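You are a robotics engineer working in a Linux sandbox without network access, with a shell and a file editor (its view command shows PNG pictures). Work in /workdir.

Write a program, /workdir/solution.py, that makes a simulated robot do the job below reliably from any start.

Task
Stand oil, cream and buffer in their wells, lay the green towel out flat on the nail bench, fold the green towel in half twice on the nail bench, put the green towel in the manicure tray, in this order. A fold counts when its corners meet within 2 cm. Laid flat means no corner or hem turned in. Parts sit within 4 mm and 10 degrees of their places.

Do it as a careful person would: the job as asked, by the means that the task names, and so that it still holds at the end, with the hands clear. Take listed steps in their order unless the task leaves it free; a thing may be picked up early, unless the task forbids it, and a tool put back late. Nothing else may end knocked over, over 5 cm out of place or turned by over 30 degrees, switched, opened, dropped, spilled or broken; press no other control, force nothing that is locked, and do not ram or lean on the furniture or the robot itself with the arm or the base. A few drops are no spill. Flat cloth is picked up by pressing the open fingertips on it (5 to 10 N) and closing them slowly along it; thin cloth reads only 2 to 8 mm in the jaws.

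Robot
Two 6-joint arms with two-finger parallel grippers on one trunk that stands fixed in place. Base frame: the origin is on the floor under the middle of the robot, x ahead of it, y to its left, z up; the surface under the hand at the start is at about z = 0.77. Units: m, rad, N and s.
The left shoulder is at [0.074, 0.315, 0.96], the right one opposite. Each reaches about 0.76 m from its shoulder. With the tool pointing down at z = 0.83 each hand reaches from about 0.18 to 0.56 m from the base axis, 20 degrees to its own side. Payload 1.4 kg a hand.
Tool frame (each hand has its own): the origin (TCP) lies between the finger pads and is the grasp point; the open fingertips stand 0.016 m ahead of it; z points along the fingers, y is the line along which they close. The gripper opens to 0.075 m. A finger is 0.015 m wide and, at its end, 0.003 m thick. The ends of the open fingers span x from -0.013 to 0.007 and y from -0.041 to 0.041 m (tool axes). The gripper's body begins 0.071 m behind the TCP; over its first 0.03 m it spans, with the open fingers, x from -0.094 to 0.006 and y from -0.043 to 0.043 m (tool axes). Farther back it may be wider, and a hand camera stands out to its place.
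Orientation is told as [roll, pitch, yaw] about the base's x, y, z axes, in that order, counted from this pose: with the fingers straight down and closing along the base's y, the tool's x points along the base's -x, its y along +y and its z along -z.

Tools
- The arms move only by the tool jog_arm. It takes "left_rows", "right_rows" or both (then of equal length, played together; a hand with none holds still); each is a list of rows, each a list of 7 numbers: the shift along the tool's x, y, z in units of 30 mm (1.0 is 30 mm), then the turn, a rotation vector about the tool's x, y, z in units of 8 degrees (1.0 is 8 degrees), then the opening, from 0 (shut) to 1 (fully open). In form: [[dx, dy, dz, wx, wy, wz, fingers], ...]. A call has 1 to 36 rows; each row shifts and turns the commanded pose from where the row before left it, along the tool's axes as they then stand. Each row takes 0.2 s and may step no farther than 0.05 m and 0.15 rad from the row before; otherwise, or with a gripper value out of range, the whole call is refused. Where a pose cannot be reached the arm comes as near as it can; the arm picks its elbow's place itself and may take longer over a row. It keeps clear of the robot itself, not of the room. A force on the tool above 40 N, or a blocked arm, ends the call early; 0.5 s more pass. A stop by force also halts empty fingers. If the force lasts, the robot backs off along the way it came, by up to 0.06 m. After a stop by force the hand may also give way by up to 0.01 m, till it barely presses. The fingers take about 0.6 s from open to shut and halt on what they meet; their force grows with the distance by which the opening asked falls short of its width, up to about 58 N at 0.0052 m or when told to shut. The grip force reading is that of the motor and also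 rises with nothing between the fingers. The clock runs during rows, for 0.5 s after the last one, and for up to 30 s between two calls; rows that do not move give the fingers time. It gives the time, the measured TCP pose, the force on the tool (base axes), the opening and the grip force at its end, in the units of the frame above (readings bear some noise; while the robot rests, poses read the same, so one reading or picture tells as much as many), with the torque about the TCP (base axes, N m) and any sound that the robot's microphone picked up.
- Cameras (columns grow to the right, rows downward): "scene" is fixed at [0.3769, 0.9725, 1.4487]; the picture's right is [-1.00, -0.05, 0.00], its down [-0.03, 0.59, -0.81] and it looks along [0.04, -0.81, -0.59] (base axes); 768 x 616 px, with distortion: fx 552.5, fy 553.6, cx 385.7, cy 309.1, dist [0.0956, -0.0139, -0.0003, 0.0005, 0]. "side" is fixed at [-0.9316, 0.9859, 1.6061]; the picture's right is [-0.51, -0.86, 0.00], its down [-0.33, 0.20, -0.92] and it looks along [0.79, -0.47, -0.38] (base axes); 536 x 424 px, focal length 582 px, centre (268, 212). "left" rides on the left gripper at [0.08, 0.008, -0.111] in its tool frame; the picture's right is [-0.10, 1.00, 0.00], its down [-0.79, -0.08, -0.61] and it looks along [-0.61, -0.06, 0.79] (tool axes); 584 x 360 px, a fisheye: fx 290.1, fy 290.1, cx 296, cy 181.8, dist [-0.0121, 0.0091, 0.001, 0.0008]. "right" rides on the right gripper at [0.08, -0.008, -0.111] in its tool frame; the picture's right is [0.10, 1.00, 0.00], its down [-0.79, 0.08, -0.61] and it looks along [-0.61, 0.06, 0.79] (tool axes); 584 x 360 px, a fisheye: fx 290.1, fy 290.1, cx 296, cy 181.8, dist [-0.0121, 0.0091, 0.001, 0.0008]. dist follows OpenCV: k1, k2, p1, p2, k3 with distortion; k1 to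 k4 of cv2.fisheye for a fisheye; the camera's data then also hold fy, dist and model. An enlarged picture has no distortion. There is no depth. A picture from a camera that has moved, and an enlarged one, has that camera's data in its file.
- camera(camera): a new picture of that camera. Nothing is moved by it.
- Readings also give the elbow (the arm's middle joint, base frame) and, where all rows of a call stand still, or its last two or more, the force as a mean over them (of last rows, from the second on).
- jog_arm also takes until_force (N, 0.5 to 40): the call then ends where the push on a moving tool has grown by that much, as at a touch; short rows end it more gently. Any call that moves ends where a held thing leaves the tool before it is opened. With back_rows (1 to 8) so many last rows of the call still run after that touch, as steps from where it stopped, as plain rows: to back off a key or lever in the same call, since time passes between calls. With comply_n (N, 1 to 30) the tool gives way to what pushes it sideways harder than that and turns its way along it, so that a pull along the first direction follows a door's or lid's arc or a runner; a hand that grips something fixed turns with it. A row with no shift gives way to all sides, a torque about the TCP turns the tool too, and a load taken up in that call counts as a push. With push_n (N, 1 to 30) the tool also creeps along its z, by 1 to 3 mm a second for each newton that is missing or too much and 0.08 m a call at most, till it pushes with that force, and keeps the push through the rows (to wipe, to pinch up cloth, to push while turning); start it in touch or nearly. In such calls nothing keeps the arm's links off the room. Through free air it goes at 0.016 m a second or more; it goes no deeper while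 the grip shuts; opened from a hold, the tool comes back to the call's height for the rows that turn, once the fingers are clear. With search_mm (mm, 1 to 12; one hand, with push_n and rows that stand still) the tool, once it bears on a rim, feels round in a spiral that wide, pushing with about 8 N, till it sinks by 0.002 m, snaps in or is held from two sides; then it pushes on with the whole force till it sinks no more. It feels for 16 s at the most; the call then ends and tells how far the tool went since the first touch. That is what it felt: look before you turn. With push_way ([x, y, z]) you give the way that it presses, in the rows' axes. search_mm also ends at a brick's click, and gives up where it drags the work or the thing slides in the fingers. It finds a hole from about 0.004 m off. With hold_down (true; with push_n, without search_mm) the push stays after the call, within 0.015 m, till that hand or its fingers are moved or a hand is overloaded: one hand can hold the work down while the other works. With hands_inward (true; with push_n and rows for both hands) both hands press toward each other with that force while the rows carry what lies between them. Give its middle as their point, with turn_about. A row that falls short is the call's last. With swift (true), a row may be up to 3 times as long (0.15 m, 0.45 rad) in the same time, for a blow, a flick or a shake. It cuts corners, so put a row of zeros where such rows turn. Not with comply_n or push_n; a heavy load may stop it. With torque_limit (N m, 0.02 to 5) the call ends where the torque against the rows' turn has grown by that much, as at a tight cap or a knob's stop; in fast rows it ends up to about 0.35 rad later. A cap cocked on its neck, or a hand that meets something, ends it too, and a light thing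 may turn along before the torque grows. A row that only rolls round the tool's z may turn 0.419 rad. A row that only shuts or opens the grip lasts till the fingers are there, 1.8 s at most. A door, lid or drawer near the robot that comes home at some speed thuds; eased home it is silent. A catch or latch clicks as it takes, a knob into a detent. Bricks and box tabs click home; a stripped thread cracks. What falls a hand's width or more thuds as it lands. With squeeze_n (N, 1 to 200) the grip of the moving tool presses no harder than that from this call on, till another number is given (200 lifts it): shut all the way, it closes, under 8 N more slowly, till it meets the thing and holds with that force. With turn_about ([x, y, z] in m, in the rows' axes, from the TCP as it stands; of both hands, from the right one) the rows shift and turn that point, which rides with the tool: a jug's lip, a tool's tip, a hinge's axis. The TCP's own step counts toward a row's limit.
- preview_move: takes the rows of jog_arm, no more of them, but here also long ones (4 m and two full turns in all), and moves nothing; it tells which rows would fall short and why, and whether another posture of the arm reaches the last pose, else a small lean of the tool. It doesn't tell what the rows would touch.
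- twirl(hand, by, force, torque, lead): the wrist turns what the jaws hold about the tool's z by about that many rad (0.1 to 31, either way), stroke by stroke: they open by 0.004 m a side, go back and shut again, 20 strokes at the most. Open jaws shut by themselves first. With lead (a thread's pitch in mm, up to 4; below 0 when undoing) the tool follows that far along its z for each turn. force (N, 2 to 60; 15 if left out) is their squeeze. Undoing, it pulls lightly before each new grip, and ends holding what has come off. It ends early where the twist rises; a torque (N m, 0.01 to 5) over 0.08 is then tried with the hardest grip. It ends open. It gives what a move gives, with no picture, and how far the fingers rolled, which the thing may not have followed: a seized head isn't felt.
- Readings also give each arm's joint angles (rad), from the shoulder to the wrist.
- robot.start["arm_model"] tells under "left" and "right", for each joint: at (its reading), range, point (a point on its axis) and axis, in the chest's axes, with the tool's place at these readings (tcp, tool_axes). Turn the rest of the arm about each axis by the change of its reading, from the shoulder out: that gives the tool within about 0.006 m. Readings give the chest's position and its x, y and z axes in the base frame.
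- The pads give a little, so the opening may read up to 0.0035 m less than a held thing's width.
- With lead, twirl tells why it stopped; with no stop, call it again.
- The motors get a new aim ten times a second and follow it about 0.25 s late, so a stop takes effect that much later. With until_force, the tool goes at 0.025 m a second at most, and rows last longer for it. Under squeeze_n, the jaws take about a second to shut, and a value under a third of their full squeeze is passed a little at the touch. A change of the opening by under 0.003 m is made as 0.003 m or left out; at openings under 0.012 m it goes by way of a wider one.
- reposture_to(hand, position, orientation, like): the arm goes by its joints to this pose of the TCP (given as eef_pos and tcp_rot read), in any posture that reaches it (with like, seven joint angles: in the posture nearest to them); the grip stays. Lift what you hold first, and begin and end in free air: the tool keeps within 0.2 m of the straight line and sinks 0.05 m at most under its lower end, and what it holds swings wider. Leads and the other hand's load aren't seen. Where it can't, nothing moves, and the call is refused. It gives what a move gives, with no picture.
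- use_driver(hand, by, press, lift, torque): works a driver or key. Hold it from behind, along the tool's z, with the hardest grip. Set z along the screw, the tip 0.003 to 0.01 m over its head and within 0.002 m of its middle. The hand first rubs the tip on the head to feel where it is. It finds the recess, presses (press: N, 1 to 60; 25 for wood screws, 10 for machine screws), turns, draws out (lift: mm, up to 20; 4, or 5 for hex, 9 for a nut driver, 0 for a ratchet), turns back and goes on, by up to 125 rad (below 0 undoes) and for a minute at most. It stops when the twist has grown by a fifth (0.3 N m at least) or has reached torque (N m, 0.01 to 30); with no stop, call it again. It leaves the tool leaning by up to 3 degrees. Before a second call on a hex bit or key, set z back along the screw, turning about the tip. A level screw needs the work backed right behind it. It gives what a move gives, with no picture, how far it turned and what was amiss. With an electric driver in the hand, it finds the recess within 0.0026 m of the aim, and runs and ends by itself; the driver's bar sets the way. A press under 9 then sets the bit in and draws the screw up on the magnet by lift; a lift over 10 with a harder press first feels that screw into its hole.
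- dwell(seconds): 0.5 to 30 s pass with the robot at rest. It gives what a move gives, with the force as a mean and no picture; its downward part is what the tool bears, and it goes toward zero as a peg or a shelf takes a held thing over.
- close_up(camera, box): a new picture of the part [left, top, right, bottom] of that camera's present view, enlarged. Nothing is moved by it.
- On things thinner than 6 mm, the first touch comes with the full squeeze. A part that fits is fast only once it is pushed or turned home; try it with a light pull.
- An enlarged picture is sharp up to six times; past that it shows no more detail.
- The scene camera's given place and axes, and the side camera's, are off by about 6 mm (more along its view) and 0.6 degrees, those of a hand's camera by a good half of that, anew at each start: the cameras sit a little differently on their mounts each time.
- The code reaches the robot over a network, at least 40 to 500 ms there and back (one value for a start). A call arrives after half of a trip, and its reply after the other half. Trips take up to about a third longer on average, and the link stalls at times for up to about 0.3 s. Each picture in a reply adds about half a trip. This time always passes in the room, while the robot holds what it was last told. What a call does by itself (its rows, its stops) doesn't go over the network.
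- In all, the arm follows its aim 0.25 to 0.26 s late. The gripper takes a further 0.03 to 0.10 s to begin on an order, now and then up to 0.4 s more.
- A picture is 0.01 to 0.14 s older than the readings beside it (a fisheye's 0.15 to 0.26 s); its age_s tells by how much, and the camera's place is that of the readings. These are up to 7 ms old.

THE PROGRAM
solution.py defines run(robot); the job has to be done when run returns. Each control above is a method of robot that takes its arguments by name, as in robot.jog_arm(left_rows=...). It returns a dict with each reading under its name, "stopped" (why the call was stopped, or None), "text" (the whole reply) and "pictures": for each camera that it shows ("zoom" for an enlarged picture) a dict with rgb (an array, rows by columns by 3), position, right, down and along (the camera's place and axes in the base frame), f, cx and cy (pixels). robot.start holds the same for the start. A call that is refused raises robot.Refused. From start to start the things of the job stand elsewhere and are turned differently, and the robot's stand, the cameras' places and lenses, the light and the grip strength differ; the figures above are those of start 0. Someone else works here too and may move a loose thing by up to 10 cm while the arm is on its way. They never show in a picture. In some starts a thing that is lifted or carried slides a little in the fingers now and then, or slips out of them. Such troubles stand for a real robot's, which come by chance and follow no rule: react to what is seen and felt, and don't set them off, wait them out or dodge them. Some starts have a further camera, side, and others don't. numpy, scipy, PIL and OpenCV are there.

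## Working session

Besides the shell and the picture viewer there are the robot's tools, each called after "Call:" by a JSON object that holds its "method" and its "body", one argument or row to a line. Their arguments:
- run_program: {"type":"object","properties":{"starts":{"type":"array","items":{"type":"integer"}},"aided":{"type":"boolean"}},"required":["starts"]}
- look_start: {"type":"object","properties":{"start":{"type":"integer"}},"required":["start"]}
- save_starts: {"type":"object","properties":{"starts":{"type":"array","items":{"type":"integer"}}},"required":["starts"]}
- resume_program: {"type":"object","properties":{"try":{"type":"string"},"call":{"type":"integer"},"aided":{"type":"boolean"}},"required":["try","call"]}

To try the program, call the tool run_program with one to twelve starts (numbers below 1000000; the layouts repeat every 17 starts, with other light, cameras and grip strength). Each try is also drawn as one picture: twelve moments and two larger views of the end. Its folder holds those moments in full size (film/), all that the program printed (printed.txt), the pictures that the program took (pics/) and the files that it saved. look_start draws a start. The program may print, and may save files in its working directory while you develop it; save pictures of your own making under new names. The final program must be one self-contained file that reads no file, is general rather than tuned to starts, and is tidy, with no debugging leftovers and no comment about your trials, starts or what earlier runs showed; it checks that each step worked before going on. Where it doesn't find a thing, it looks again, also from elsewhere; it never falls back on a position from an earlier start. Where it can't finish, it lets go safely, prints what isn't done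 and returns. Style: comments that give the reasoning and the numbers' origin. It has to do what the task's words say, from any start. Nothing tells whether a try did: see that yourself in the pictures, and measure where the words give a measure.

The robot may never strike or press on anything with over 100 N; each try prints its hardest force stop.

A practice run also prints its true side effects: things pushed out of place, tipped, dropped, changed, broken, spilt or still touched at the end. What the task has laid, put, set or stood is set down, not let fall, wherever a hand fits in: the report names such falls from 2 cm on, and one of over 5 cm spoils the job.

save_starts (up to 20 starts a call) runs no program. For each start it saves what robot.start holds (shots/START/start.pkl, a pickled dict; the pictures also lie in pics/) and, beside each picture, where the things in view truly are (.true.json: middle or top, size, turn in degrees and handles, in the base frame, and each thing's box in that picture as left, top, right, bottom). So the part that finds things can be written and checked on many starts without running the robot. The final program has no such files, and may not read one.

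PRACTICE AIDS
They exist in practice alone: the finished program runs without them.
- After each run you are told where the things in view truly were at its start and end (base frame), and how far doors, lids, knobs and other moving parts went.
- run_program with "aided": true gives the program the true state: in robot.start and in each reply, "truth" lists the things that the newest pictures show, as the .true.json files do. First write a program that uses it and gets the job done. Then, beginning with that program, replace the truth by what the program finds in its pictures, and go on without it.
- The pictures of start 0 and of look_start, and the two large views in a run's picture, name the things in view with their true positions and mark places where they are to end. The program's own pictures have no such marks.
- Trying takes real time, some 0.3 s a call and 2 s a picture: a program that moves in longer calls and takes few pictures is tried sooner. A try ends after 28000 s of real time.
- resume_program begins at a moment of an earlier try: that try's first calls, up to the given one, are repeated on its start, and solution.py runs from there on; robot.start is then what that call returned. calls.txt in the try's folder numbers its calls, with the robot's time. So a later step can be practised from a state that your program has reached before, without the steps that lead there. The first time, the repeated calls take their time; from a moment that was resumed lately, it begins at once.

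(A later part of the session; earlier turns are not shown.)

```bash
cd /workdir && cat src/h_cloth.py src/j_spread.py src/x_dev.py; cat /tmp/t2.py; cat t_reach3.py | head -40
```

```text
# -------------------------------------------------------------------------------------- seeing the towel

LONG, SHORT = 0.40, 0.27    # the towel's sides, measured in pictures of it lying flat
CLOTH_Z = BENCH_Z + 0.003   # the top of one layer


def greenness(view):
    """Above zero on the towel. Its green exceeds its red by 6 to 25 %; on wood, white and grey it does not."""
    r, g, b = np.moveaxis(blurred(view.rgb, 0.8), -1, 0)
    return np.minimum((g - r) / (g + r + 20), (g - b) / (g + b + 20) + 0.02) - 0.02


class Cloth:
    """The towel's outline from above, as far as some pictures show it."""

    plan = Plan((0.12, -0.72), (0.9, 0.66), 0.0015)

    def __init__(self, views, z=CLOTH_Z):
        # Each spot is taken from the nearest camera that sees it.
        nearest, green = np.full(self.plan.shape, np.inf), np.full(self.plan.shape, np.nan)
        for view in views:
            image = self.plan.draw(view, np.where(view.hidden(), np.float32("nan"), greenness(view)), z, np.nan)
            away = np.where(np.isnan(image), np.inf, np.linalg.norm(self.plan.xy - view.p[:2], axis=-1))
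            green, nearest = np.where(away < nearest, image, green), np.minimum(away, nearest)
        self.views, self.z = views, z  #DEV
        self.unseen = ndimage.binary_dilation(np.isnan(green), iterations=2)
        green = ndimage.binary_opening(green > 0, iterations=1)
        # A finger may cut the towel in two in the picture, so pieces count as one across narrow hidden strips.
        near = ndimage.distance_transform_edt(~green) < 0.03 / self.plan.step
        labels, count = ndimage.label(green | (near & self.unseen))
        sizes = np.bincount(labels[green], minlength=count + 1)
        self.mask = ndimage.binary_fill_holes(green & (labels == np.argmax(sizes)))
        self.area = self.mask.sum() * self.plan.step ** 2
        self.inside = ndimage.distance_transform_edt(self.mask) * self.plan.step
        bare = ndimage.binary_dilation(~self.mask & ~self.unseen, iterations=2)
        self.outline = self.plan.xy[self.mask & bare & (self.inside < 1.1 * self.plan.step)]

    def extreme(self, direction, near=None, within=1.0):
        """The outline's farthest point in a direction, of those within some distance of a place."""
        points = self.outline
        if near is not None:
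            points = points[np.linalg.norm(points - near, axis=1) < within]
        if len(points) < 20:
            raise Lost("the towel is not where it was expected")
        reach = points @ unit(direction)
        return points[reach > reach.max() - 0.001].mean(0)

    def border(self, xy, direction, band):
        """Where the towel ends on a line from a place on it, from the outline within a band on either side of it."""
        along, aside = ((self.outline - xy) @ np.c_[direction, way(heading(direction) + np.pi / 2)]).T
        ends = along[(abs(aside) < band) & (along > 0.02)]
        if len(ends) < 8:
            raise Lost("the towel is not where it was expected")
        return xy + direction * np.median(ends)

    def centre(self, xy, direction, band):
        """The middle between the towel's two borders on a line."""
        return (self.border(xy, direction, band) + self.border(xy, -direction, band)) / 2

    def rectangle(self):
        """The corners of the least rectangle round the towel: near left, near right, far right, far left."""
        if len(self.outline) < 20:
            raise Lost("the towel is not in sight")
        box = cv2.boxPoints(cv2.minAreaRect((self.outline * 1000).astype(np.float32))) / 1000
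        box = box[np.argsort([heading(c - box.mean(0)) for c in box])]
        return np.roll(box, -np.argmax(box @ [-1, 1]), axis=0)

    def shortfall(self, corners):
        """How far the bare bench reaches into a rectangle, at the worst place."""
        depth = np.full(self.plan.shape, np.inf)
        for a, b in zip(corners, np.roll(corners, -1, axis=0)):
            depth = np.minimum(depth, (self.plan.xy - a) @ way(heading(b - a) + np.pi / 2))
        return depth[~self.mask & ~self.unseen].max()

    def is_corner(self, point):
        """Whether the outline makes about a right angle at a point, as a corner that lies free does."""
        ring = [point + radius * way(a) for radius in (0.03, 0.05) for a in np.radians(np.arange(0, 360, 2))]
        angle = 360 * np.mean(self.plan.value(self.mask, ring))
        log('  angle', mm(point), round(angle), 'true off', mm(off_corner(point)))
        return 65 < angle < 110


class Spreader:
    """Lays the towel out flat, with its long sides along the bench.

    Whatever the towel hangs from, its lowest point is a true corner, and when it is then drawn down onto the bench
    that corner trails, flat and free. So each lay hands over a corner to pinch for the next.
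    """

    LEFT = np.array([0.0, 1.0])

    def __init__(self, hands):
        self.hands, self.rig, self.bench = hands, hands.rig, hands.bench

    def grab(self, seen):
        """Take the heap anywhere with the right hand, well inside its outline."""
        hands, arm, home = self.hands, self.rig.right, self.bench.place(0.08, -0.15)[:2]
        self.rig.park(self.rig.left)
        xy = seen.plan.xy[seen.mask].mean(0) if seen.area > 0.004 else self.bench.place(0.12, -0.25)[:2]
        for _ in range(3):
            cloth = hands.survey({arm: xy})
            if cloth.area < 0.004:
                raise Lost("the towel is not in sight")
            deep = cloth.plan.xy[cloth.inside > min(0.035, 0.9 * cloth.inside.max())]
            xy, R = hands.grasp(arm, cloth, deep[np.argmin(np.linalg.norm(deep - home, axis=1))], 0.05, self.LEFT)
            arm.grip = 0.05 / 0.075
            hands.travel({arm: hands.pose(at(xy, BENCH_Z + 0.1), R)}, 0.9)
            # Someone may have moved it while the arm was on its way.
            if cloth.plan.value(Cloth([self.rig.look(arm)]).inside, xy) > 0.015 and hands.take({arm: (xy, R, (0, 0))}, 0.008):
                hands.holding[arm] = np.zeros(2)
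                return
        raise Lost("the towel does not come up in the fingers")

    def drag(self):
        """Hang the towel from the right hand and draw it down to the right. Returns the way to its trailing end."""
        arm, place = self.rig.right, self.bench.place
        # It hangs as far to the left as the arm gets, and comes down in front of the extractor.
        v = next((v for v in np.arange(0.14, 0, -0.02)
                  if arm.least_lean(place(0.13, v, 0.49), arm.outward(place(0.13, v)), most=1.5) is not None), 0.0)
        top, end = place(0.13, v, 0.49), place(0.10, max(v - 0.5, -0.41), 0.02)
        self.hands.carry({arm: [(arm.tip() + [0, 0, 0.12], arm.yaw()), (top, None)]}, 0.25, rest=3)
        log(' hung', round(v, 2), mm(arm.gap), tw())
        self.hands.carry({arm: [(end, 0.0)]})
        log(' dragged', tw())
        return unit((top - end)[:2])

    def trailing(self, arm, near, pointing, yaw=None):
        """Look for the corner that trails this way, at about this place."""
        cloth = self.hands.survey({arm: near[:2]}, yaw=yaw)
        return cloth, cloth.extreme(pointing, near[:2], 0.22)

    def change_corner(self, near, pointing):
        """Let go of the towel and take it with the right hand by a trailing corner."""
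        hands, arm = self.hands, self.rig.right
        hands.release(list(hands.holding), 0.04)
        self.rig.park(self.rig.left)
        cloth, corner = self.trailing(arm, near, pointing)
        hands.pinch(cloth, {arm: (corner, pointing, -np.array(pointing))})

    def lay_outward(self, span, depth, far, middle=0.0):
        """Draw the towel, which hangs so deep, over the bench's edge and down: the edge combs its lower end back."""
        reach = min(depth + 0.035, far)
        self.hands.stretched(span, [(0.08, 0.12), (0.06, depth + 0.05), (-0.035, depth + 0.05)], 0.2, 3, middle)
        log(' hangs', mm(span), tw())
        self.hands.stretched(span, [(-0.035, depth - 0.03), (0.1, depth - 0.07), (reach, 0.025 + 1.2 * (depth + 0.035 - reach)),
                                    (reach, 0.025)], middle=middle)
        log(' laid out', tw())

    def take_long_hem(self):
        """With a corner in the right hand, get hold of both ends of a long hem. Else the right hand has another corner.

        With the opposite corner in the left hand, the other two hang down as flaps and then trail when laid. The one
        that trails farthest lies free, and its long hem runs to the hand on the other side.
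        """
        hands, (left, right), place = self.hands, self.rig.arms, self.bench.place
        pointing = self.drag()
        grip = right.tip()
        cloth, corner = self.trailing(left, grip[:2] + 0.38 * pointing, pointing)
        log(' length', mm(dist(corner, grip[:2])))
        # Much less than the diagonal means that the towel is caught in itself, or is not held at a corner.
        if dist(corner, grip[:2]) < 0.375:
            self.change_corner(corner - 0.03 * pointing, pointing)
            return False
        hands.carry({right: [(grip + at(0.025 * pointing, 0), 0.0)]})
        hands.pinch(cloth, {left: (corner, pointing, -pointing)})
        span = dist(corner, grip[:2]) - 0.045
        self.lay_outward(span, LONG * SHORT / np.hypot(LONG, SHORT), 0.28)
        # The scene camera sees the front of the bench under the arms.
        seen = Cloth([self.rig.look(None, [place(u, v) for u in (-0.05, 0.3) for v in (-0.3, 0.3)])])
        u, v = seen.extreme([-1, 0]) - place(0, 0)[:2]
        if u < 0.045:
            hands.stretched(span, [(min(0.33 - u, 0.32), 0.025)])
        arm, pointing = (left, [-1, 0.3]) if v > 0 else (right, [-1, -0.3])
        hands.release([arm])
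        cloth, corner = self.trailing(arm, place(max(u, 0.05), v), pointing, yaw=0.0)
        hem = self.rig.other(arm).tip()[:2] - corner
        log(' apex', mm([u, v]), mm(corner - place(0, 0)[:2]), mm(hem))
        if not (cloth.is_corner(corner) and np.linalg.norm(hem) > 0.24):
            self.change_corner(corner, pointing)
            return False
        hands.pinch(cloth, {arm: (corner, pointing, hem)})
        return True

    def take_corner(self, cloth):
        """Take the towel by a corner with the right hand: one that lies free, or else one that a drag brings out."""
        arm = self.rig.right
        for pointing in ([-1, -1], [-1, 0], [-1, 1]) if cloth.area > 0.45 * LONG * SHORT else ():
            corner = cloth.extreme(pointing)
            if cloth.is_corner(corner) and corner[0] > self.bench.edge + 0.01:
                self.rig.park(self.rig.left)
                return self.hands.pinch(cloth, {arm: (corner, pointing, -np.array(pointing))})
        self.grab(cloth)
        pointing = self.drag()
        self.change_corner(arm.tip()[:2] + 0.27 * pointing, pointing)

    def near_hem(self, cloth):
        """What pinch() needs to take both ends of the hem next to the robot, or None if no long hem lies there."""
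        pointing = {arm: np.array([-1.0, arm.side]) for arm in self.rig.arms}
        corners = {arm: cloth.extreme(pointing[arm]) for arm in pointing}
        log('near hem', mm(dist(*corners.values())), [cloth.is_corner(c) for c in corners.values()])
        if cloth.area < 0.7 * LONG * SHORT or dist(*corners.values()) < LONG - 0.04:
            return None
        return {arm: (corners[arm], pointing[arm], corners[self.rig.other(arm)] - corners[arm]) for arm in corners}

    def lay_inward(self):
        """Hang the towel over the place of its far hem and draw it down toward the robot."""
        hands = self.hands
        hands.stretched(hands.span(LONG), [(0.1, 0.15), (0.25, SHORT + 0.03), (0.345, SHORT + 0.02)], 0.2, rest=3)
        log(' hangs', tw())
        # A shallow descent at the touch drags the lower hem a little, so that it cannot curl under.
        hands.stretched(hands.span(LONG), [(0.27, SHORT - 0.035), (0.13, 0.12), (0.04, 0.02), (0.035, 0.006)], 0.12)
        log(' down', [mm(a.tip()) for a in self.rig.arms], tw())
        hands.release(self.rig.arms, hands.OPENING, {arm: (0, arm.side, 0) for arm in self.rig.arms})

    def inspect(self):
        return self.hands.survey({arm: self.bench.place(0.09, 0.17 * arm.side) for arm in self.rig.arms}, yaw=0.0)

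    @staticmethod
    def is_flat(cloth):
        """A corner or hem that is turned in leaves a gap in the rectangle, or makes it short."""
        corners = cloth.rectangle()
        sides = dist(corners[0], corners[1]), dist(corners[1], corners[2])
        log('inspect', mm(sides), 'short', mm(cloth.shortfall(corners)), 'area %.3f' % (cloth.area / LONG / SHORT), tw())
        return abs(sides[0] - LONG) < 0.012 and abs(sides[1] - SHORT) < 0.01 and cloth.shortfall(corners) < 0.009

    def run(self):
        """Returns the towel lying flat."""
        hands, cloth, inward = self.hands, self.hands.overview(), False
        for _ in range(12):
            try:
                hem = self.near_hem(cloth)
                if hem:
                    hands.pinch(cloth, hem)
                else:
                    self.take_corner(cloth)
                    if not any(self.take_long_hem() for _ in range(3)):
                        raise Lost("the towel does not hang open")
                # Each long hem in turn gets to hang free and to trail.
                if hem and inward:
                    self.lay_inward()
                else:
                    self.lay_outward(hands.span(LONG), SHORT - 0.012, 0.3)
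                    hands.release(self.rig.arms)
                inward = not (hem and inward)
                cloth = self.inspect()
                if self.is_flat(cloth):
                    return cloth
                checkpoint(self.rig, 'laid%d' % _)  #DEV
            except Lost as lost:
                log('LOST', lost)
                hands.put_down()
                cloth = hands.overview()
            if self.rig.reply['time'] > TMAX: break  #DEV
        raise Trouble("the towel does not lie flat")

# ---- development only
import pickle, time, os
np.set_printoptions(precision=4,suppress=True,linewidth=200)
RIG=[None]; LOG=[]; T0=time.time(); D=np.radians
def log(*a):
    r=RIG[0]
    with open('log.txt','a') as f: print('%6.1f %4d #%d'%(r.reply.get('time',0) if r else 0,time.time()-T0,r.robot.n if r else 0),*a,file=f)
def mm(v): return np.round(np.asarray(v)*1000,1)
def true(name,rig=None):
    for t in (rig or RIG[0]).robot.truth:
        if t['name']==name and 'top' not in t: return t
def keep(name,obj): pickle.dump(obj,open(name+'.pkl','wb'))
def cal_state(rig): return [(a.offset,a.shift,a.mount_turn,a.mount_shift) for a in rig.arms],rig.scene_turn,rig.scene_shift
def set_cal(rig,st):
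    for a,s in zip(rig.arms,st[0]): a.offset,a.shift,a.mount_turn,a.mount_shift=s
    rig.scene_turn,rig.scene_shift=st[1:]
class Rec:
    """counts calls, keeps the truth and the readings"""
    def __init__(s,robot,start=None,n=0):
        s.r=robot; s.start=start or robot.start; s.n=n; s.Refused=robot.Refused; s.truth=robot.start.get('truth',[]); s.rows=[]
    def __getattr__(s,name):
        f=getattr(s.r,name)
        def call(**k):
            r=f(**k); s.n+=1
            if r.get('truth'):
                new={(t['name'],'top' in t) for t in r['truth']}
                s.truth=list(r['truth'])+[t for t in s.truth if (t['name'],'top' in t) not in new]
            return r
        return call
def sid(robot):
    p=np.array(robot.start['pictures']['scene']['position']); return '%s'%('_'.join('%.4f'%v for v in p))
def checkpoint(rig,tag,**extra):
    st={k:v for k,v in rig.robot.start.items()}
    keep('ck_'+tag,dict(start=st,n=rig.robot.n,cal=cal_state(rig),cmd=[(a.command,a.grip) for a in rig.arms],**extra)); log('checkpoint',tag)
def resumed(robot,path):
    d=pickle.load(open(path,'rb')); rig=RIG[0]=Rig(Rec(robot,d['start'],d['n'])); set_cal(rig,d['cal'])
    now=robot.start if 'left_eef_pos' in robot.start else rig.robot.dwell(seconds=0.5)
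    rig.take(now)
    for a,c in zip(rig.arms,d['cmd']):
        a.command,a.grip=c if c[0] is not None else (a.q+a.SAG,c[1])
    return rig,d
def variant(name):
    k=0
    while True:
        try: os.close(os.open('/workdir/cache/var_%s_%d'%(name,k),os.O_CREAT|os.O_EXCL)); return k
        except FileExistsError: k+=1
def dev_setup(rig):
    """calibrate, or take it from the cache of this very start (development only)"""
    key='/workdir/cache/c_%s.pkl'%sid(rig.robot)
    if os.path.exists(key):
        st,tp,ty,bd,fence=pickle.load(open(key,'rb')); set_cal(rig,st); log('cached'); tray=Tray(tp[:2],ty)
        bench=Bench.__new__(Bench); bench.__dict__.update(bd); bench.extractor=Solid.__new__(Solid); bench.extractor.__dict__.update(bd['extractor'])
        for a in rig.arms: a.fence=fence
        bench.tray_side=tray.box(0)[:,1].min()
    else:
        tray,views=calibrate(rig); bench=Bench(views,tray)
        for a in rig.arms: a.fence[1]=bench.mirror_end
        data=pickle.dumps((cal_state(rig),tray.p,tray.yaw,dict(bench.__dict__,extractor=bench.extractor.__dict__),rig.left.fence)); open(key,'wb').write(data)
    T=true('manicure tray'); top=[t for t in rig.robot.truth if t['name']=='nail bench']
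    if T and top:
        turn=wrap(tray.yaw-D(T['yaw'])); GAUGE[:]=[rot_z(turn),tray.p-rot_z(turn)@at(T['centre'][:2],tray.p[2])]
        top=gauge(top[0]['top'])
        log('bench edge',mm(bench.edge-top[0]+0.215),'middle',mm(bench.middle-top[1]),'mirror',mm(bench.mirror_end-top[1]-0.26),'gauge %.1f'%np.degrees(turn))
    return tray,bench
GAUGE=[np.eye(3),np.zeros(3)]
def gauge(p): return np.asarray(p)@GAUGE[0].T+GAUGE[1]
def off_corner(xy): return np.linalg.norm(corners()[:,:2]-xy,axis=1).min() if true('green towel') else -1
_look=Rig.look
def look(self,arm=None,at_points=None):
    import sys
    return keepview(_look(self,arm,at_points),TAG.pop() if TAG else sys._getframe(1).f_code.co_name.strip('<>'))
Rig.look=look; TAG=[]
def corners(rig=None): return gauge(true('green towel',rig)['own_corners'])
def tw():
    t=true('green towel')
    return (str(np.round(corners()*1000-[0,0,770]).astype(int).tolist())+' open %.2f top %.3f'%(t['lies_open'],t['top_z'])+str({k:v for k,v in t.items() if k not in('name','centre','corners','top_z','own_corners','lies_open','box')} or '')) if t else ''
def keepview(v,tag):
    rig=RIG[0]; LOG.append(0)
    pickle.dump(dict(tag=tag,cam=v.arm.name if v.arm else 'scene',pic=v.picture,p=v.p,R=v.R,towel=true('green towel'),poses=[a.pose() for a in rig.arms],gaps=[a.gap for a in rig.arms],gauge=list(GAUGE)),open('s%03d_%s.pkl'%(len(LOG),tag),'wb')); return v
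def snap(rig,tag,arm=None,pts=None):
    if SNAP: TAG.append(tag); rig.look(arm,pts)
    return ''
SNAP=False
def resume_any(robot,n,call=0):
    st=pickle.load(open('/workdir/shots/%d/start.pkl'%n,'rb')); rig=RIG[0]=Rig(Rec(robot,st,call)); rig.tray,rig.bench=dev_setup(rig)
    rig.take(rig.robot.dwell(seconds=0.5))
    for a in rig.arms: a.command=a.q+a.SAG; a.grip=0.0 if a.gap<0.016 else min(a.gap/0.075,1)
    return rig

NAMES={'oil':'cuticle oil','cream':'hand cream','buffer':'nail buffer'}
def true_foot(item):
    t=true(NAMES[item.name]); return gauge(t['centre'])-[0,0,item.height/2] if t else None
def off_item(item):
    t=true(NAMES[item.name])
    if not t or item.foot is None: return None
    return list(mm(item.foot-true_foot(item)))+([round(np.degrees(wrap(item.yaw-heading(GAUGE[0][:,0])-D(t['yaw']),np.pi/2)),1)] if item.square else [])
def snap_item(rig,item,held):
    if not true(NAMES[item.name]): return ''
    snap(rig,'held',rig.left); p,R=rig.left.pose(); t=true(NAMES[item.name])
    return 'true-model %s %s'%(mm(true_foot(item)-p-R@held[0]),{k:v for k,v in t.items() if k not in('name','centre','size','box')})
SWEEP=1; TMAX=330

def guarded(f):
    def run(robot):
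        try: f(robot)
        except Trouble as t:
            import traceback; log('TROUBLE',t,[f.name for f in traceback.extract_tb(t.__traceback__)][2:]); print('trouble',t)
        except Exception as e:
            import traceback; open('log.txt','a').write(traceback.format_exc()); print('CRASH',repr(e)[:150])
        log('end')
    return run

def keep_sight(item,views,foot,axes,tray):
    LOG.append(0); t=true(NAMES[item.name])
    keep('g%03d_%s'%(len(LOG),item.name),dict(name=item.name,views=[dict(pic=v.picture,p=v.p,R=v.R,hands=v.hands) for v in views],foot=foot,axes=axes,tray=(tray.p,tray.yaw),true=true_foot(item),t=t)); return ''
import sys; sys.path.insert(0,'/workdir')
import fake, solution as S, numpy as np
def f(fk,h):
    fake.GAP[0]=0.008
    sp=S.Spreader(h); fo=S.Folder(sp); arm=h.rig.right; x,y=fo.home
    S.corners=lambda rig=None: np.array([[x+.07,y-.2,.773],[x+.07,y-.2,.777],[x+.07,y-.2,.781],[x+.07,y-.18,.79]])
    fo.first_fold(sp.inspect())
    fk.poly=fake.rect(x-0.07,x+0.07,y-0.207,y+0.207); c=fo.see_strip(); S.tent2(fo,c)
    S.corner_views(fo,(1,)); print(open('log.txt').read()[-1500:])
fake.go(12,f)
import fake, numpy as np, solution as S, sys
def f(fk,h):
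    B=h.bench; L,R=h.rig.arms
    def lean(arm,u,v,z,tilt=0):
        for a in np.arange(0,1.5,0.025):
            if arm.room(*h.pose(B.place(u,v,z),S.rot_x(tilt)@S.aim(0,a)))>0.02: return '%3d'%round(np.degrees(a))
        return '  -'
    print('edge %.3f middle %.3f trayside %.3f yaw %.0f'%(B.edge,B.middle,B.tray_side-B.middle,np.degrees(fk.tray.yaw)))
    vs=(-0.12,-0.06,0,0.06,0.12,0.18)
    for arm in (L,R):
        print('  ',arm.name[0],' | '.join('u%.2f z%.1f:'%(u,z)+''.join(lean(arm,u,v,z) for v in vs) for u in (0.24,0.07) for z in (-0.01,0.21)))
    fk.trace.append(('left',B.place(0,0,0.3),S.aim(),0.07))
import io,contextlib
for i in range(17):
    b=io.StringIO()
    with contextlib.redirect_stdout(b): fake.go(i,f)
    print(i,'\n'.join(l for l in b.getvalue().split('\n') if l and 'clear' not in l))
```

```bash
cd /workdir && cat src/a_head.py src/b_arm.py src/c_rig.py
```

```text
"""Stand oil, cream and buffer in their wells; lay the green towel flat, fold it twice, put it in the tray."""
import copy
import itertools

import cv2
import numpy as np
from scipy import ndimage
from scipy.optimize import least_squares
from scipy.spatial.transform import Rotation

BENCH_Z = 0.77      # the task's height of the bench; the calibration makes it exact
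UP = np.array([0.0, 0.0, 1.0])
DOWN = np.diag([-1.0, 1.0, -1.0])   # the tool's axes at roll = pitch = yaw = 0
TIP = np.array([0.0, 0.0, 0.016])   # the fingertips, in the tool's axes
HANDS = ("left", "right")


class Trouble(Exception):
    """A step cannot be completed."""


class Lost(Trouble):
    """A thing is not where it should be, or no longer in the fingers: the step has to start afresh."""


def unit(v):
    v = np.asarray(v, float)
    return v / (np.linalg.norm(v, axis=-1, keepdims=True) + 1e-12)


def wrap(angle, period=2 * np.pi):
    return (angle + period / 2) % period - period / 2


def rot_x(a):
    c, s = np.cos(a), np.sin(a)
    return np.array([[1, 0, 0], [0, c, -s], [0, s, c]])


def rot_y(a):
    c, s = np.cos(a), np.sin(a)
    return np.array([[c, 0, s], [0, 1, 0], [-s, 0, c]])


def rot_z(a):
    c, s = np.cos(a), np.sin(a)
    return np.array([[c, -s, 0], [s, c, 0], [0, 0, 1]])


def rot_vec(w):
    return Rotation.from_rotvec(w).as_matrix()


def vec_of(R):
    return Rotation.from_matrix(R).as_rotvec()


def aim(yaw=0.0, lean=0.0, roll=0.0):
    """Tool axes: rolled about the fingers' own line, leant away from the camera's side, then yawed."""
    return rot_z(yaw) @ rot_y(-lean) @ rot_z(roll) @ DOWN


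def at(xy, z):
    return np.array([xy[0], xy[1], z], float)


def heading(v):
    return np.arctan2(v[1], v[0])


def way(angle):
    return np.array([np.cos(angle), np.sin(angle)])


def dist(a, b):
    return float(np.linalg.norm(np.asarray(a, float) - np.asarray(b, float)))


# ---------------------------------------------------------------------------------------------- arms

class Chain:
    """Closed-form kinematics of one arm, with its sizes taken from the robot's own arm model.

    The joints are a turret, three parallel pitch joints, a side tilt and a roll whose axis meets the tilt's.
    Angles count from: arm plane ahead, upper arm upright, each link in line with the one before it.
    """

    USED = [0, 1, 3, 4, 5, 6]   # the model lists a seventh joint that does not move

    def __init__(self, model, chest):
        point = np.array(model["point"])[self.USED] + chest
        axis = unit(np.array(model["axis"])[self.USED])
        tcp, R = np.array(model["tcp"]) + chest, np.array(model["tool_axes"]).T
        wrist = point[5] + axis[5] * np.dot(point[4] - point[5], axis[5])
        self.base = at(point[0], point[1][2])
        self.ahead = dist(point[1][:2], point[0][:2])
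        self.links = [dist(point[1], point[2]), dist(point[2], point[3]), dist(point[3], wrist)]
        self.tcp = R.T @ (tcp - wrist)
        q = self.solve(tcp, R)
        self.sign = np.sign(np.sum(self.jacobian(q)[3:].T * axis, axis=1))
        self.zero = q - self.sign * np.array(model["at"])[self.USED]
        self.low, self.high = np.sort(self.sign[:, None] * np.array(model["range"])[self.USED]
                                      + self.zero[:, None], axis=1).T

    def angles(self, readings):
        return self.sign * np.array(readings)[self.USED] + self.zero

    def frames(self, q):
        """The joints' points from the turret to the wrist, and the axes of the last link and of the tool."""
        turret = rot_z(q[0])
        points = [self.base, self.base + turret[:, 0] * self.ahead]
        for length, pitch in zip(self.links, np.cumsum(q[1:4])):
            link = turret @ rot_y(pitch)
            points.append(points[-1] + link[:, 2] * length)
        return points, link, link @ rot_x(q[4]) @ rot_z(q[5])

    def pose(self, q):
        points, _, R = self.frames(q)
        return points[-1] + R @ self.tcp, R

    def jacobian(self, q):
        points, link, R = self.frames(q)
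        axes = np.array([UP, link[:, 1], link[:, 1], link[:, 1], link[:, 0], R[:, 2]])
        levers = points[-1] + R @ self.tcp - np.array(points + points[-1:])
        return np.vstack([np.cross(axes, levers).T, axes.T])

    def solve(self, p, R):
        """Elbow-up angles for a pose; beyond the reach the elbow's angle comes out negative."""
        wrist = p - R @ self.tcp - self.base
        turret = heading(wrist)
        M = rot_z(-turret) @ R
        pitch = np.arctan2(M[0, 2], M[2, 2]) % (2 * np.pi)
        N = rot_y(-pitch) @ M
        a, b, c = self.links
        x = np.hypot(wrist[0], wrist[1]) - self.ahead - c * np.sin(pitch)
        z = wrist[2] - c * np.cos(pitch)
        cos_elbow = (x * x + z * z - a * a - b * b) / (2 * a * b)
        elbow = np.arccos(max(cos_elbow, -1.0)) if cos_elbow <= 1 else 1 - cos_elbow
        shoulder = np.arctan2(x, z) - np.arctan2(b * np.sin(elbow), a + b * np.cos(elbow))
        return np.array([turret, shoulder, elbow, wrap(pitch - shoulder - elbow),
                         np.arctan2(-N[1, 2], N[2, 2]), np.arctan2(-N[0, 1], N[0, 0])])


def hand_blocks(gap):
    """Corners (tool axes) of convex blocks round each finger, the body, the wrist and the camera.

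    Sizes are the task's, with the fingers' taper and the camera's box taken from pictures.
    """
    finger = np.array([[0.007, 0, 0.016], [-0.013, 0, 0.016], [0.007, 0.004, 0.016], [-0.013, 0.004, 0.016],
                       [0, 0, -0.071], [-0.085, 0, -0.071], [-0.005, 0.03, -0.06], [-0.08, 0.03, -0.06]])
    boxes = [((0.006, -0.094), (-0.046, 0.046), (-0.071, -0.101)), ((-0.008, -0.08), (-0.036, 0.036), (-0.101, -0.2)),
             ((0.07, 0.092), (-0.018, 0.018), (-0.101, -0.123)), ((0.0, 0.07), (-0.012, 0.012), (-0.11, -0.125))]
    return ([(finger + [0, gap / 2, 0]) * [1, side, 1] for side in (-1, 1)]
            + [np.array(list(itertools.product(*box))) for box in boxes])


def hand_points(p, R, gap):
    """Points, a centimetre apart at the most, on all edges and diagonals of the hand's blocks."""
    first, second = np.triu_indices(8, 1)
    t = np.linspace(0, 1, 11)[:, None, None]
    return p + np.vstack([(t * b[first] + (1 - t) * b[second]).reshape(-1, 3) for b in hand_blocks(gap)]) @ R.T


class Solid:
    """An upright obstacle: a rectangle of these half sides, rounded out by a radius, up to a top."""

    def __init__(self, xy, top, half=(0.0, 0.0), yaw=0.0, radius=0.0):
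        self.xy, self.top, self.half, self.R, self.radius = np.array(xy[:2]), top, half, rot_z(yaw)[:2, :2], radius

    def distance(self, points):
        beside = np.maximum(abs((points[:, :2] - self.xy) @ self.R) - self.half, 0)
        return np.maximum(np.hypot(*beside.T) - self.radius, points[:, 2] - self.top).min()


def clearance(points, solids):
    return min((solid.distance(points) for solid in solids), default=1.0)


HAND = np.vstack(hand_blocks(0.075))
# The wrist's motor, from the wrist's point and in the last link's axes, as measured in pictures of the arm.
MOTOR = np.array(list(itertools.product((-0.105, 0.035), (-0.036, 0.036), (-0.04, 0.04))))


class Arm:
    """One arm: what it reads, where it truly is, and what it was last told.

    The readings differ from the truth by an offset in each joint and a shift of the whole arm, both found by
    calibrate(). Friction makes each joint rest a little behind its command, on the side it came from.
    """

    PLAY = np.array([5, 17, 18, 14, 12, 11]) * 1e-3     # rad: measured lag of each joint behind its command
    SAG = np.array([0, 2, -5, 2, 0, 0]) * 1e-3          # rad: the part of that lag that gravity gives
    MARGIN = np.array([0.1, 0.1, 0.1, 0.05, 0.1, 0.06])  # rad kept from the joints' ends, room for the lead
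    STRAIGHT = 0.25                                     # rad: a straighter elbow is too near the singularity

    def __init__(self, name, start):
        self.name = name
        self.side = 1 if name == "left" else -1
        self.chain = Chain(start["arm_model"][name], np.array(start["chest position"]))
        self.offset, self.shift = np.zeros(6), np.zeros(3)
        self.mount_turn, self.mount_shift = np.zeros(3), np.zeros(3)
        self.fence = np.array([9.0, 9.0])   # the near right corner (x, y) of the ground that the mirror takes
        self.sides = np.zeros(6)            # the side of its play on which each joint's command lies
        self.read(start)
        self.command = self.q.copy()
        self.grip = min(self.gap / 0.075, 1.0)

    def read(self, reply):
        self.reading = (np.array(reply[self.name + "_eef_pos"]),
                        Rotation.from_euler("xyz", reply[self.name + "_tcp_rot"]).as_matrix() @ DOWN)
        self.q = self.chain.angles(reply[self.name + "_joint angles"])
        p, R = self.chain.pose(self.q)
        # The pose is read with more digits than the angles, so it refines them.
        miss = np.r_[self.reading[0] - p, 0.2 * vec_of(self.reading[1] @ R.T)]
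        J = self.chain.jacobian(self.q) * np.array([1, 1, 1, 0.2, 0.2, 0.2])[:, None]
        self.q = self.q + np.linalg.solve(J.T @ J + 0.002 * np.eye(6), J.T @ miss)
        self.gap = reply[self.name + "_opening"]
        self.force = np.array(reply[self.name + "_contact_force"])

    def pose(self, q=None):
        """The true pose of the TCP."""
        p, R = self.chain.pose((self.q if q is None else q) + self.offset)
        return p + self.shift, R

    def solve(self, p, R):
        """The readings at which the TCP truly has this pose."""
        return self.chain.solve(np.asarray(p) - self.shift, R) - self.offset

    def trespass(self, q):
        """How far the hand or the wrist reaches over the fence, whose side slants so that paths can round it."""
        points, link, R = self.chain.frames(q + self.offset)
        body = points[-1] + self.shift + np.vstack([(self.chain.tcp + HAND) @ R.T, MOTOR @ link.T])
        return np.max(body[:, 0] - self.fence[0] - 2 * np.maximum(self.fence[1] - body[:, 1], 0))

    def room(self, p, R):
        """How far (rad) the pose keeps from the joints' limits and the fence; negative if it is not to be had."""
        q = self.solve(p, R)
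        joints = min(np.min(q - self.chain.low - self.MARGIN), np.min(self.chain.high - self.MARGIN - q),
                     q[2] - self.STRAIGHT)
        return joints if joints < 0 else min(joints, -5 * self.trespass(q))

    def outward(self, p):
        """The heading from the turret to a point: the yaw at which the arm reaches farthest."""
        return heading(np.asarray(p)[:2] - self.chain.base[:2])

    def least_lean(self, p, yaw, least=0.0, most=1.6):
        """The smallest lean at which the tool reaches p with this yaw, or None."""
        for lean in np.arange(least, most + 1e-6, 0.025):
            if self.room(p, aim(yaw, lean)) > 0.02:
                return lean
        return None

    def tool_at(self, tip, yaw, least=0.0):
        """Axes that bring the fingertips to a place, as upright as may be; the yaw gives way if it must."""
        out = self.outward(tip)
        for share in (1, 0.8, 0.6, 0.4, 0.2, 0):
            for lean in np.arange(least, 1.6, 0.025):
                R = aim(out + share * wrap(yaw - out), lean)
                # Leant far over, the camera hangs lower than the fingertips.
                if self.room(tip - R @ TIP, R) > 0.02 and tip[2] + (R @ [0.092, 0, -0.117])[2] > BENCH_Z + 0.012:
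                    return R
        raise Lost("a place is out of the %s arm's reach" % self.name)

    def view_of(self, xy, yaw):
        """A pose from which the hand's camera sees a place on the bench from 0.3 m above it."""
        for lean, ahead in itertools.product(np.arange(0, 1.0, 0.05), (0.36, 0.2)):
            R = aim(yaw, lean)
            # Up to 0.55 rad ahead of the fingers' own line, nothing of the hand is in the camera's way.
            p = at(xy[:2] - way(yaw) * 0.3 * np.tan(lean + ahead), BENCH_Z + 0.3) - R @ [0.08, 0, -0.111]
            if self.room(p, R) > 0.02:
                return p, R
        raise Lost("the %s hand cannot look there" % self.name)

    def yaw(self):
        return heading(self.pose()[1][:, 1]) - np.pi / 2

    def lean(self):
        return np.arccos(np.clip(-self.pose()[1][2, 2], -1, 1))

    def tip(self):
        p, R = self.pose()
        return p + R @ TIP

    def lead(self, path):
        """Commands for a path of angles: each joint is told to run ahead by its play, the way it moves."""
        ahead = np.clip(self.command - self.q - self.SAG, -1.4 * self.PLAY, 1.4 * self.PLAY)
        before, commands = self.q, []
        for q in path:
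            step = q - before
            goal = np.sign(step) * np.maximum(0.85 * self.PLAY, np.sign(step) * ahead)
            ahead = ahead + np.clip(goal - ahead, -8 * abs(step), 8 * abs(step))
            commands.append(self.limited(q + ahead + self.SAG))
            before = q
        return commands

    def limited(self, q):
        return np.clip(q, np.maximum(self.chain.low + 0.015, [-9, -9, 0.12, -9, -9, -9]), self.chain.high - 0.015)

    def row(self, q0, q1, grip):
        (p0, R0), (p1, R1) = self.chain.pose(q0), self.chain.pose(q1)
        return [*(R0.T @ (p1 - p0) / 0.03).tolist(), *(np.degrees(vec_of(R0.T @ R1)) / 8).tolist(), float(grip)]


class Rig:
    """Both arms and the cameras, in true base coordinates."""

    ROW_TIME = 0.2

    def __init__(self, robot):
        self.robot = robot
        self.left, self.right = self.arms = [Arm(name, robot.start) for name in HANDS]
        self.scene_turn, self.scene_shift = np.zeros(3), np.zeros(3)
        self.scene_frame = View(robot.start["pictures"]["scene"])
        self.reply = robot.start

    def other(self, arm):
        return self.right if arm is self.left else self.left

    def take(self, reply):
        self.reply = reply
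        for arm in self.arms:
            arm.read(reply)

    def play(self, commands, grips=None, **options):
        """Send joint commands, one per row. Returns None, or why the call ended early."""
        count = max(len(c) for c in commands.values())
        plan = {arm: [arm.command] + list(c) + [c[-1]] * (count - len(c)) for arm, c in commands.items()}
        rows = {arm: [] for arm in plan}
        ends = []
        for k in range(count):
            # A row may be 0.05 m and 0.15 rad long; both hands' rows are split alike to stay in step.
            whole = [arm.row(qs[k], qs[k + 1], 0) for arm, qs in plan.items()]
            parts = int(max(max(np.linalg.norm(r[:3]) * 0.03 / 0.047, np.linalg.norm(r[3:6]) * 8 / 8.2)
                            for r in whole)) + 1
            for part in range(parts):
                ends.append({arm: qs[k] + (qs[k + 1] - qs[k]) * (part + 1) / parts for arm, qs in plan.items()})
                for arm, qs in plan.items():
                    grip = grips[arm][k] if grips and arm in grips else arm.grip
                    rows[arm].append(arm.row(qs[k] + (qs[k + 1] - qs[k]) * part / parts, ends[-1][arm], grip))
        for first in range(0, len(ends), 36):
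            last = min(first + 36, len(ends))
            self.take(self.robot.jog_arm(**{arm.name + "_rows": r[first:last] for arm, r in rows.items()}, **options))
            short = [value for key, value in self.reply.items() if "out of reach" in key]
            for arm in plan:
                arm.command, arm.grip = ends[last - 1][arm], rows[arm][last - 1][6]
            if self.reply["stopped"] or short:
                # The robot has put the command back to about where the tool is.
                for arm in plan:
                    arm.command = arm.q + arm.SAG
                log("stopped:", self.reply["stopped"] or short)
                return self.reply["stopped"] or short[0]
        return None

    def follow(self, paths, rest=1, free=True, **options):
        """Run paths of joint angles, one set per row, with the lead that cancels friction."""
        commands = {arm: arm.lead(list(path) + [path[-1]] * rest) for arm, path in paths.items()}
        before = {arm: arm.q for arm in paths}
        stopped = self.play(commands, **options)
        if free and not stopped:
            for arm, path in paths.items():
                # A joint that ended in a clear move rests one play behind its command. That tells where the
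                # command really is, which stops and pushes change without saying by how much.
                step = path[-1] - ([before[arm]] + list(path))[max(len(path) - 3, 0)]
                likely = arm.q + arm.SAG + np.sign(step) * arm.PLAY
                arm.command = arm.command + 0.6 * (abs(step) > 0.02) * (likely - arm.command)
                arm.sides = np.clip((arm.command - arm.q - arm.SAG) / arm.PLAY, -1, 1)
        return stopped

    def move(self, goals, speed=0.2, joints=False, **options):
        """Move to a pose (position, axes), or through a list of poses, for each arm in goals, in step."""
        goals = {arm: [arm.pose()] + (goal if isinstance(goal, list) else [goal]) for arm, goal in goals.items()}
        legs = max(len(g) for g in goals.values()) - 1
        goals = {arm: g + [g[-1]] * (legs + 1 - len(g)) for arm, g in goals.items()}
        lengths = [max(max(dist(g[k][0], g[k + 1][0]), 0.3 * np.linalg.norm(vec_of(g[k][1].T @ g[k + 1][1])))
                       for g in goals.values()) + 1e-6 for k in range(legs)]
        marks = np.r_[0, np.cumsum(lengths)]
        count = int(np.ceil(marks[-1] / (speed * self.ROW_TIME)))
        paths = {arm: [] for arm in goals}
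        for s in np.interp(np.linspace(0, marks[-1], count + 1)[1:], marks, np.arange(legs + 1)):
            k = min(int(s), legs - 1)
            for arm, g in goals.items():
                (p0, R0), (p1, R1), t = g[k], g[k + 1], s - k
                if joints:
                    q = (1 - t) * arm.solve(p0, R0) + t * arm.solve(p1, R1)
                else:
                    q = arm.solve((1 - t) * np.asarray(p0) + t * np.asarray(p1), R0 @ rot_vec(t * vec_of(R0.T @ R1)))
                over = arm.trespass(q)
                if over > 0:
                    p, R = arm.pose(q)
                    q = arm.solve(p - [over, 0, 0], R)
                paths[arm].append(q)
        for arm, path in paths.items():
            beyond = max(np.abs(arm.limited(q) - q).max() for q in path)
            if beyond > 0.06:
                raise Lost("a pose is out of the %s arm's reach" % arm.name)
            paths[arm] = [arm.limited(q) for q in path]
        return self.follow(paths, **options)

    def settle(self, goals, within=0.002, tries=4):
        """Repeat small corrections until each tool is within this distance of its goal; a degree counts as 1 mm."""
        for _ in range(tries):
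            off = {arm: (p, R) for arm, (p, R) in goals.items()
                   if max(dist(arm.pose()[0], p), 0.057 * np.linalg.norm(vec_of(arm.pose()[1].T @ R))) > within}
            if not off or self.move(off, speed=0.1):
                return

    def inch(self, arm, steps):
        """Urge some joints on by a few mrad and let the others rest. Joints stick and slip, so this has to be repeated."""
        sides = np.sign(steps)
        self.play({arm: [arm.command + 0.6 * arm.PLAY * (sides - arm.sides) + steps] * 2})
        arm.sides = sides

    def fingers(self, openings, rows=1, **options):
        """Set the fingers (1 is fully open) over so many rows, without moving."""
        return self.play({arm: [arm.command] * rows for arm in openings},
                         {arm: np.linspace(arm.grip, to, rows + 1)[1:] for arm, to in openings.items()}, **options)

    def park(self, *arms):
        """Swing the arms out to the sides, behind the bench's front edge, where they hide nothing."""
        goals = {}
        for arm in arms or self.arms:
            goal = np.array([0.2, 0.53 * arm.side, 1.02]), aim(0.9 * arm.side, 0.25)
            if dist(arm.pose()[0], goal[0]) > 0.03:
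                goals[arm] = goal
        if goals:
            self.travel(goals)

    def travel(self, goals, height=0.94, **options):
        """Go to far poses by way of a height that clears everything on the bench in front of the mirror."""
        paths = {}
        for arm, (p1, R1) in goals.items():
            p0, R0 = arm.pose()
            paths[arm] = [self.raised(arm, p0, R0, height), self.raised(arm, p1, R1, height), (p1, R1)]
        return self.move(paths, joints=True, speed=0.22, **options)

    @staticmethod
    def raised(arm, p, R, height):
        """The pose lifted to a height; leant outward and drawn in as far as the arm needs to get there."""
        if p[2] >= height:
            return p, R
        out = at(unit((p - arm.chain.base)[:2]), 0)
        for more in np.linspace(0, 1, 21):
            for back in np.linspace(0, 0.1 * more, 3):
                pose = at(p, height) - back * out, rot_vec(more * np.cross(out, UP)) @ R
                if arm.room(*pose) > 0:
                    return pose
        return p, R

    def look(self, arm=None, at_points=None):
        """A picture from an arm's camera or the scene camera, enlarged to these points if some are given."""
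        name = arm.name if arm else "scene"
        if at_points is None:
            picture = self.robot.camera(camera=name)["pictures"][name]
        else:
            frame = self.placed(self.scene_frame.copy(), None) if arm is None else self.hand_frame(arm)
            uv, size = frame.project(at_points), np.array(frame.rgb.shape[1::-1])
            low, high = np.clip(uv.min(0), 0, size - 60), np.clip(uv.max(0), 60, size)
            box = [int(low[0]), int(low[1]), int(high[0]), int(high[1])]
            picture = self.robot.close_up(camera=name, box=box)["pictures"]["zoom"]
        return self.placed(View(picture), arm)

    def hand_frame(self, arm):
        """The view that the arm's camera has now, without taking a picture."""
        start = self.robot.start
        view = View(start["pictures"][arm.name])
        p, R = Arm(arm.name, start).reading
        view.p, view.R = arm.reading[0] + arm.reading[1] @ R.T @ (view.p - p), arm.reading[1] @ R.T @ view.R
        return self.placed(view, arm)

    def placed(self, view, arm):
        """Put a picture's camera where the calibration says it truly is."""
        view.arm = arm
        if arm is None:
            view.given = view.p, view.R
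        else:
            p, R = arm.reading
            view.q, view.given = arm.q, (R.T @ (view.p - p), R.T @ view.R)
        view.p, view.R = self.camera_pose(view)
        view.hands = [(a.pose(), a.gap) for a in self.arms]
        return view

    def camera_pose(self, view):
        p, R = view.given
        if view.arm is None:
            return p + self.scene_shift, rot_vec(self.scene_turn) @ R
        tcp, axes = view.arm.pose(view.q)
        return tcp + axes @ (p + view.arm.mount_shift), axes @ rot_vec(view.arm.mount_turn) @ R
```

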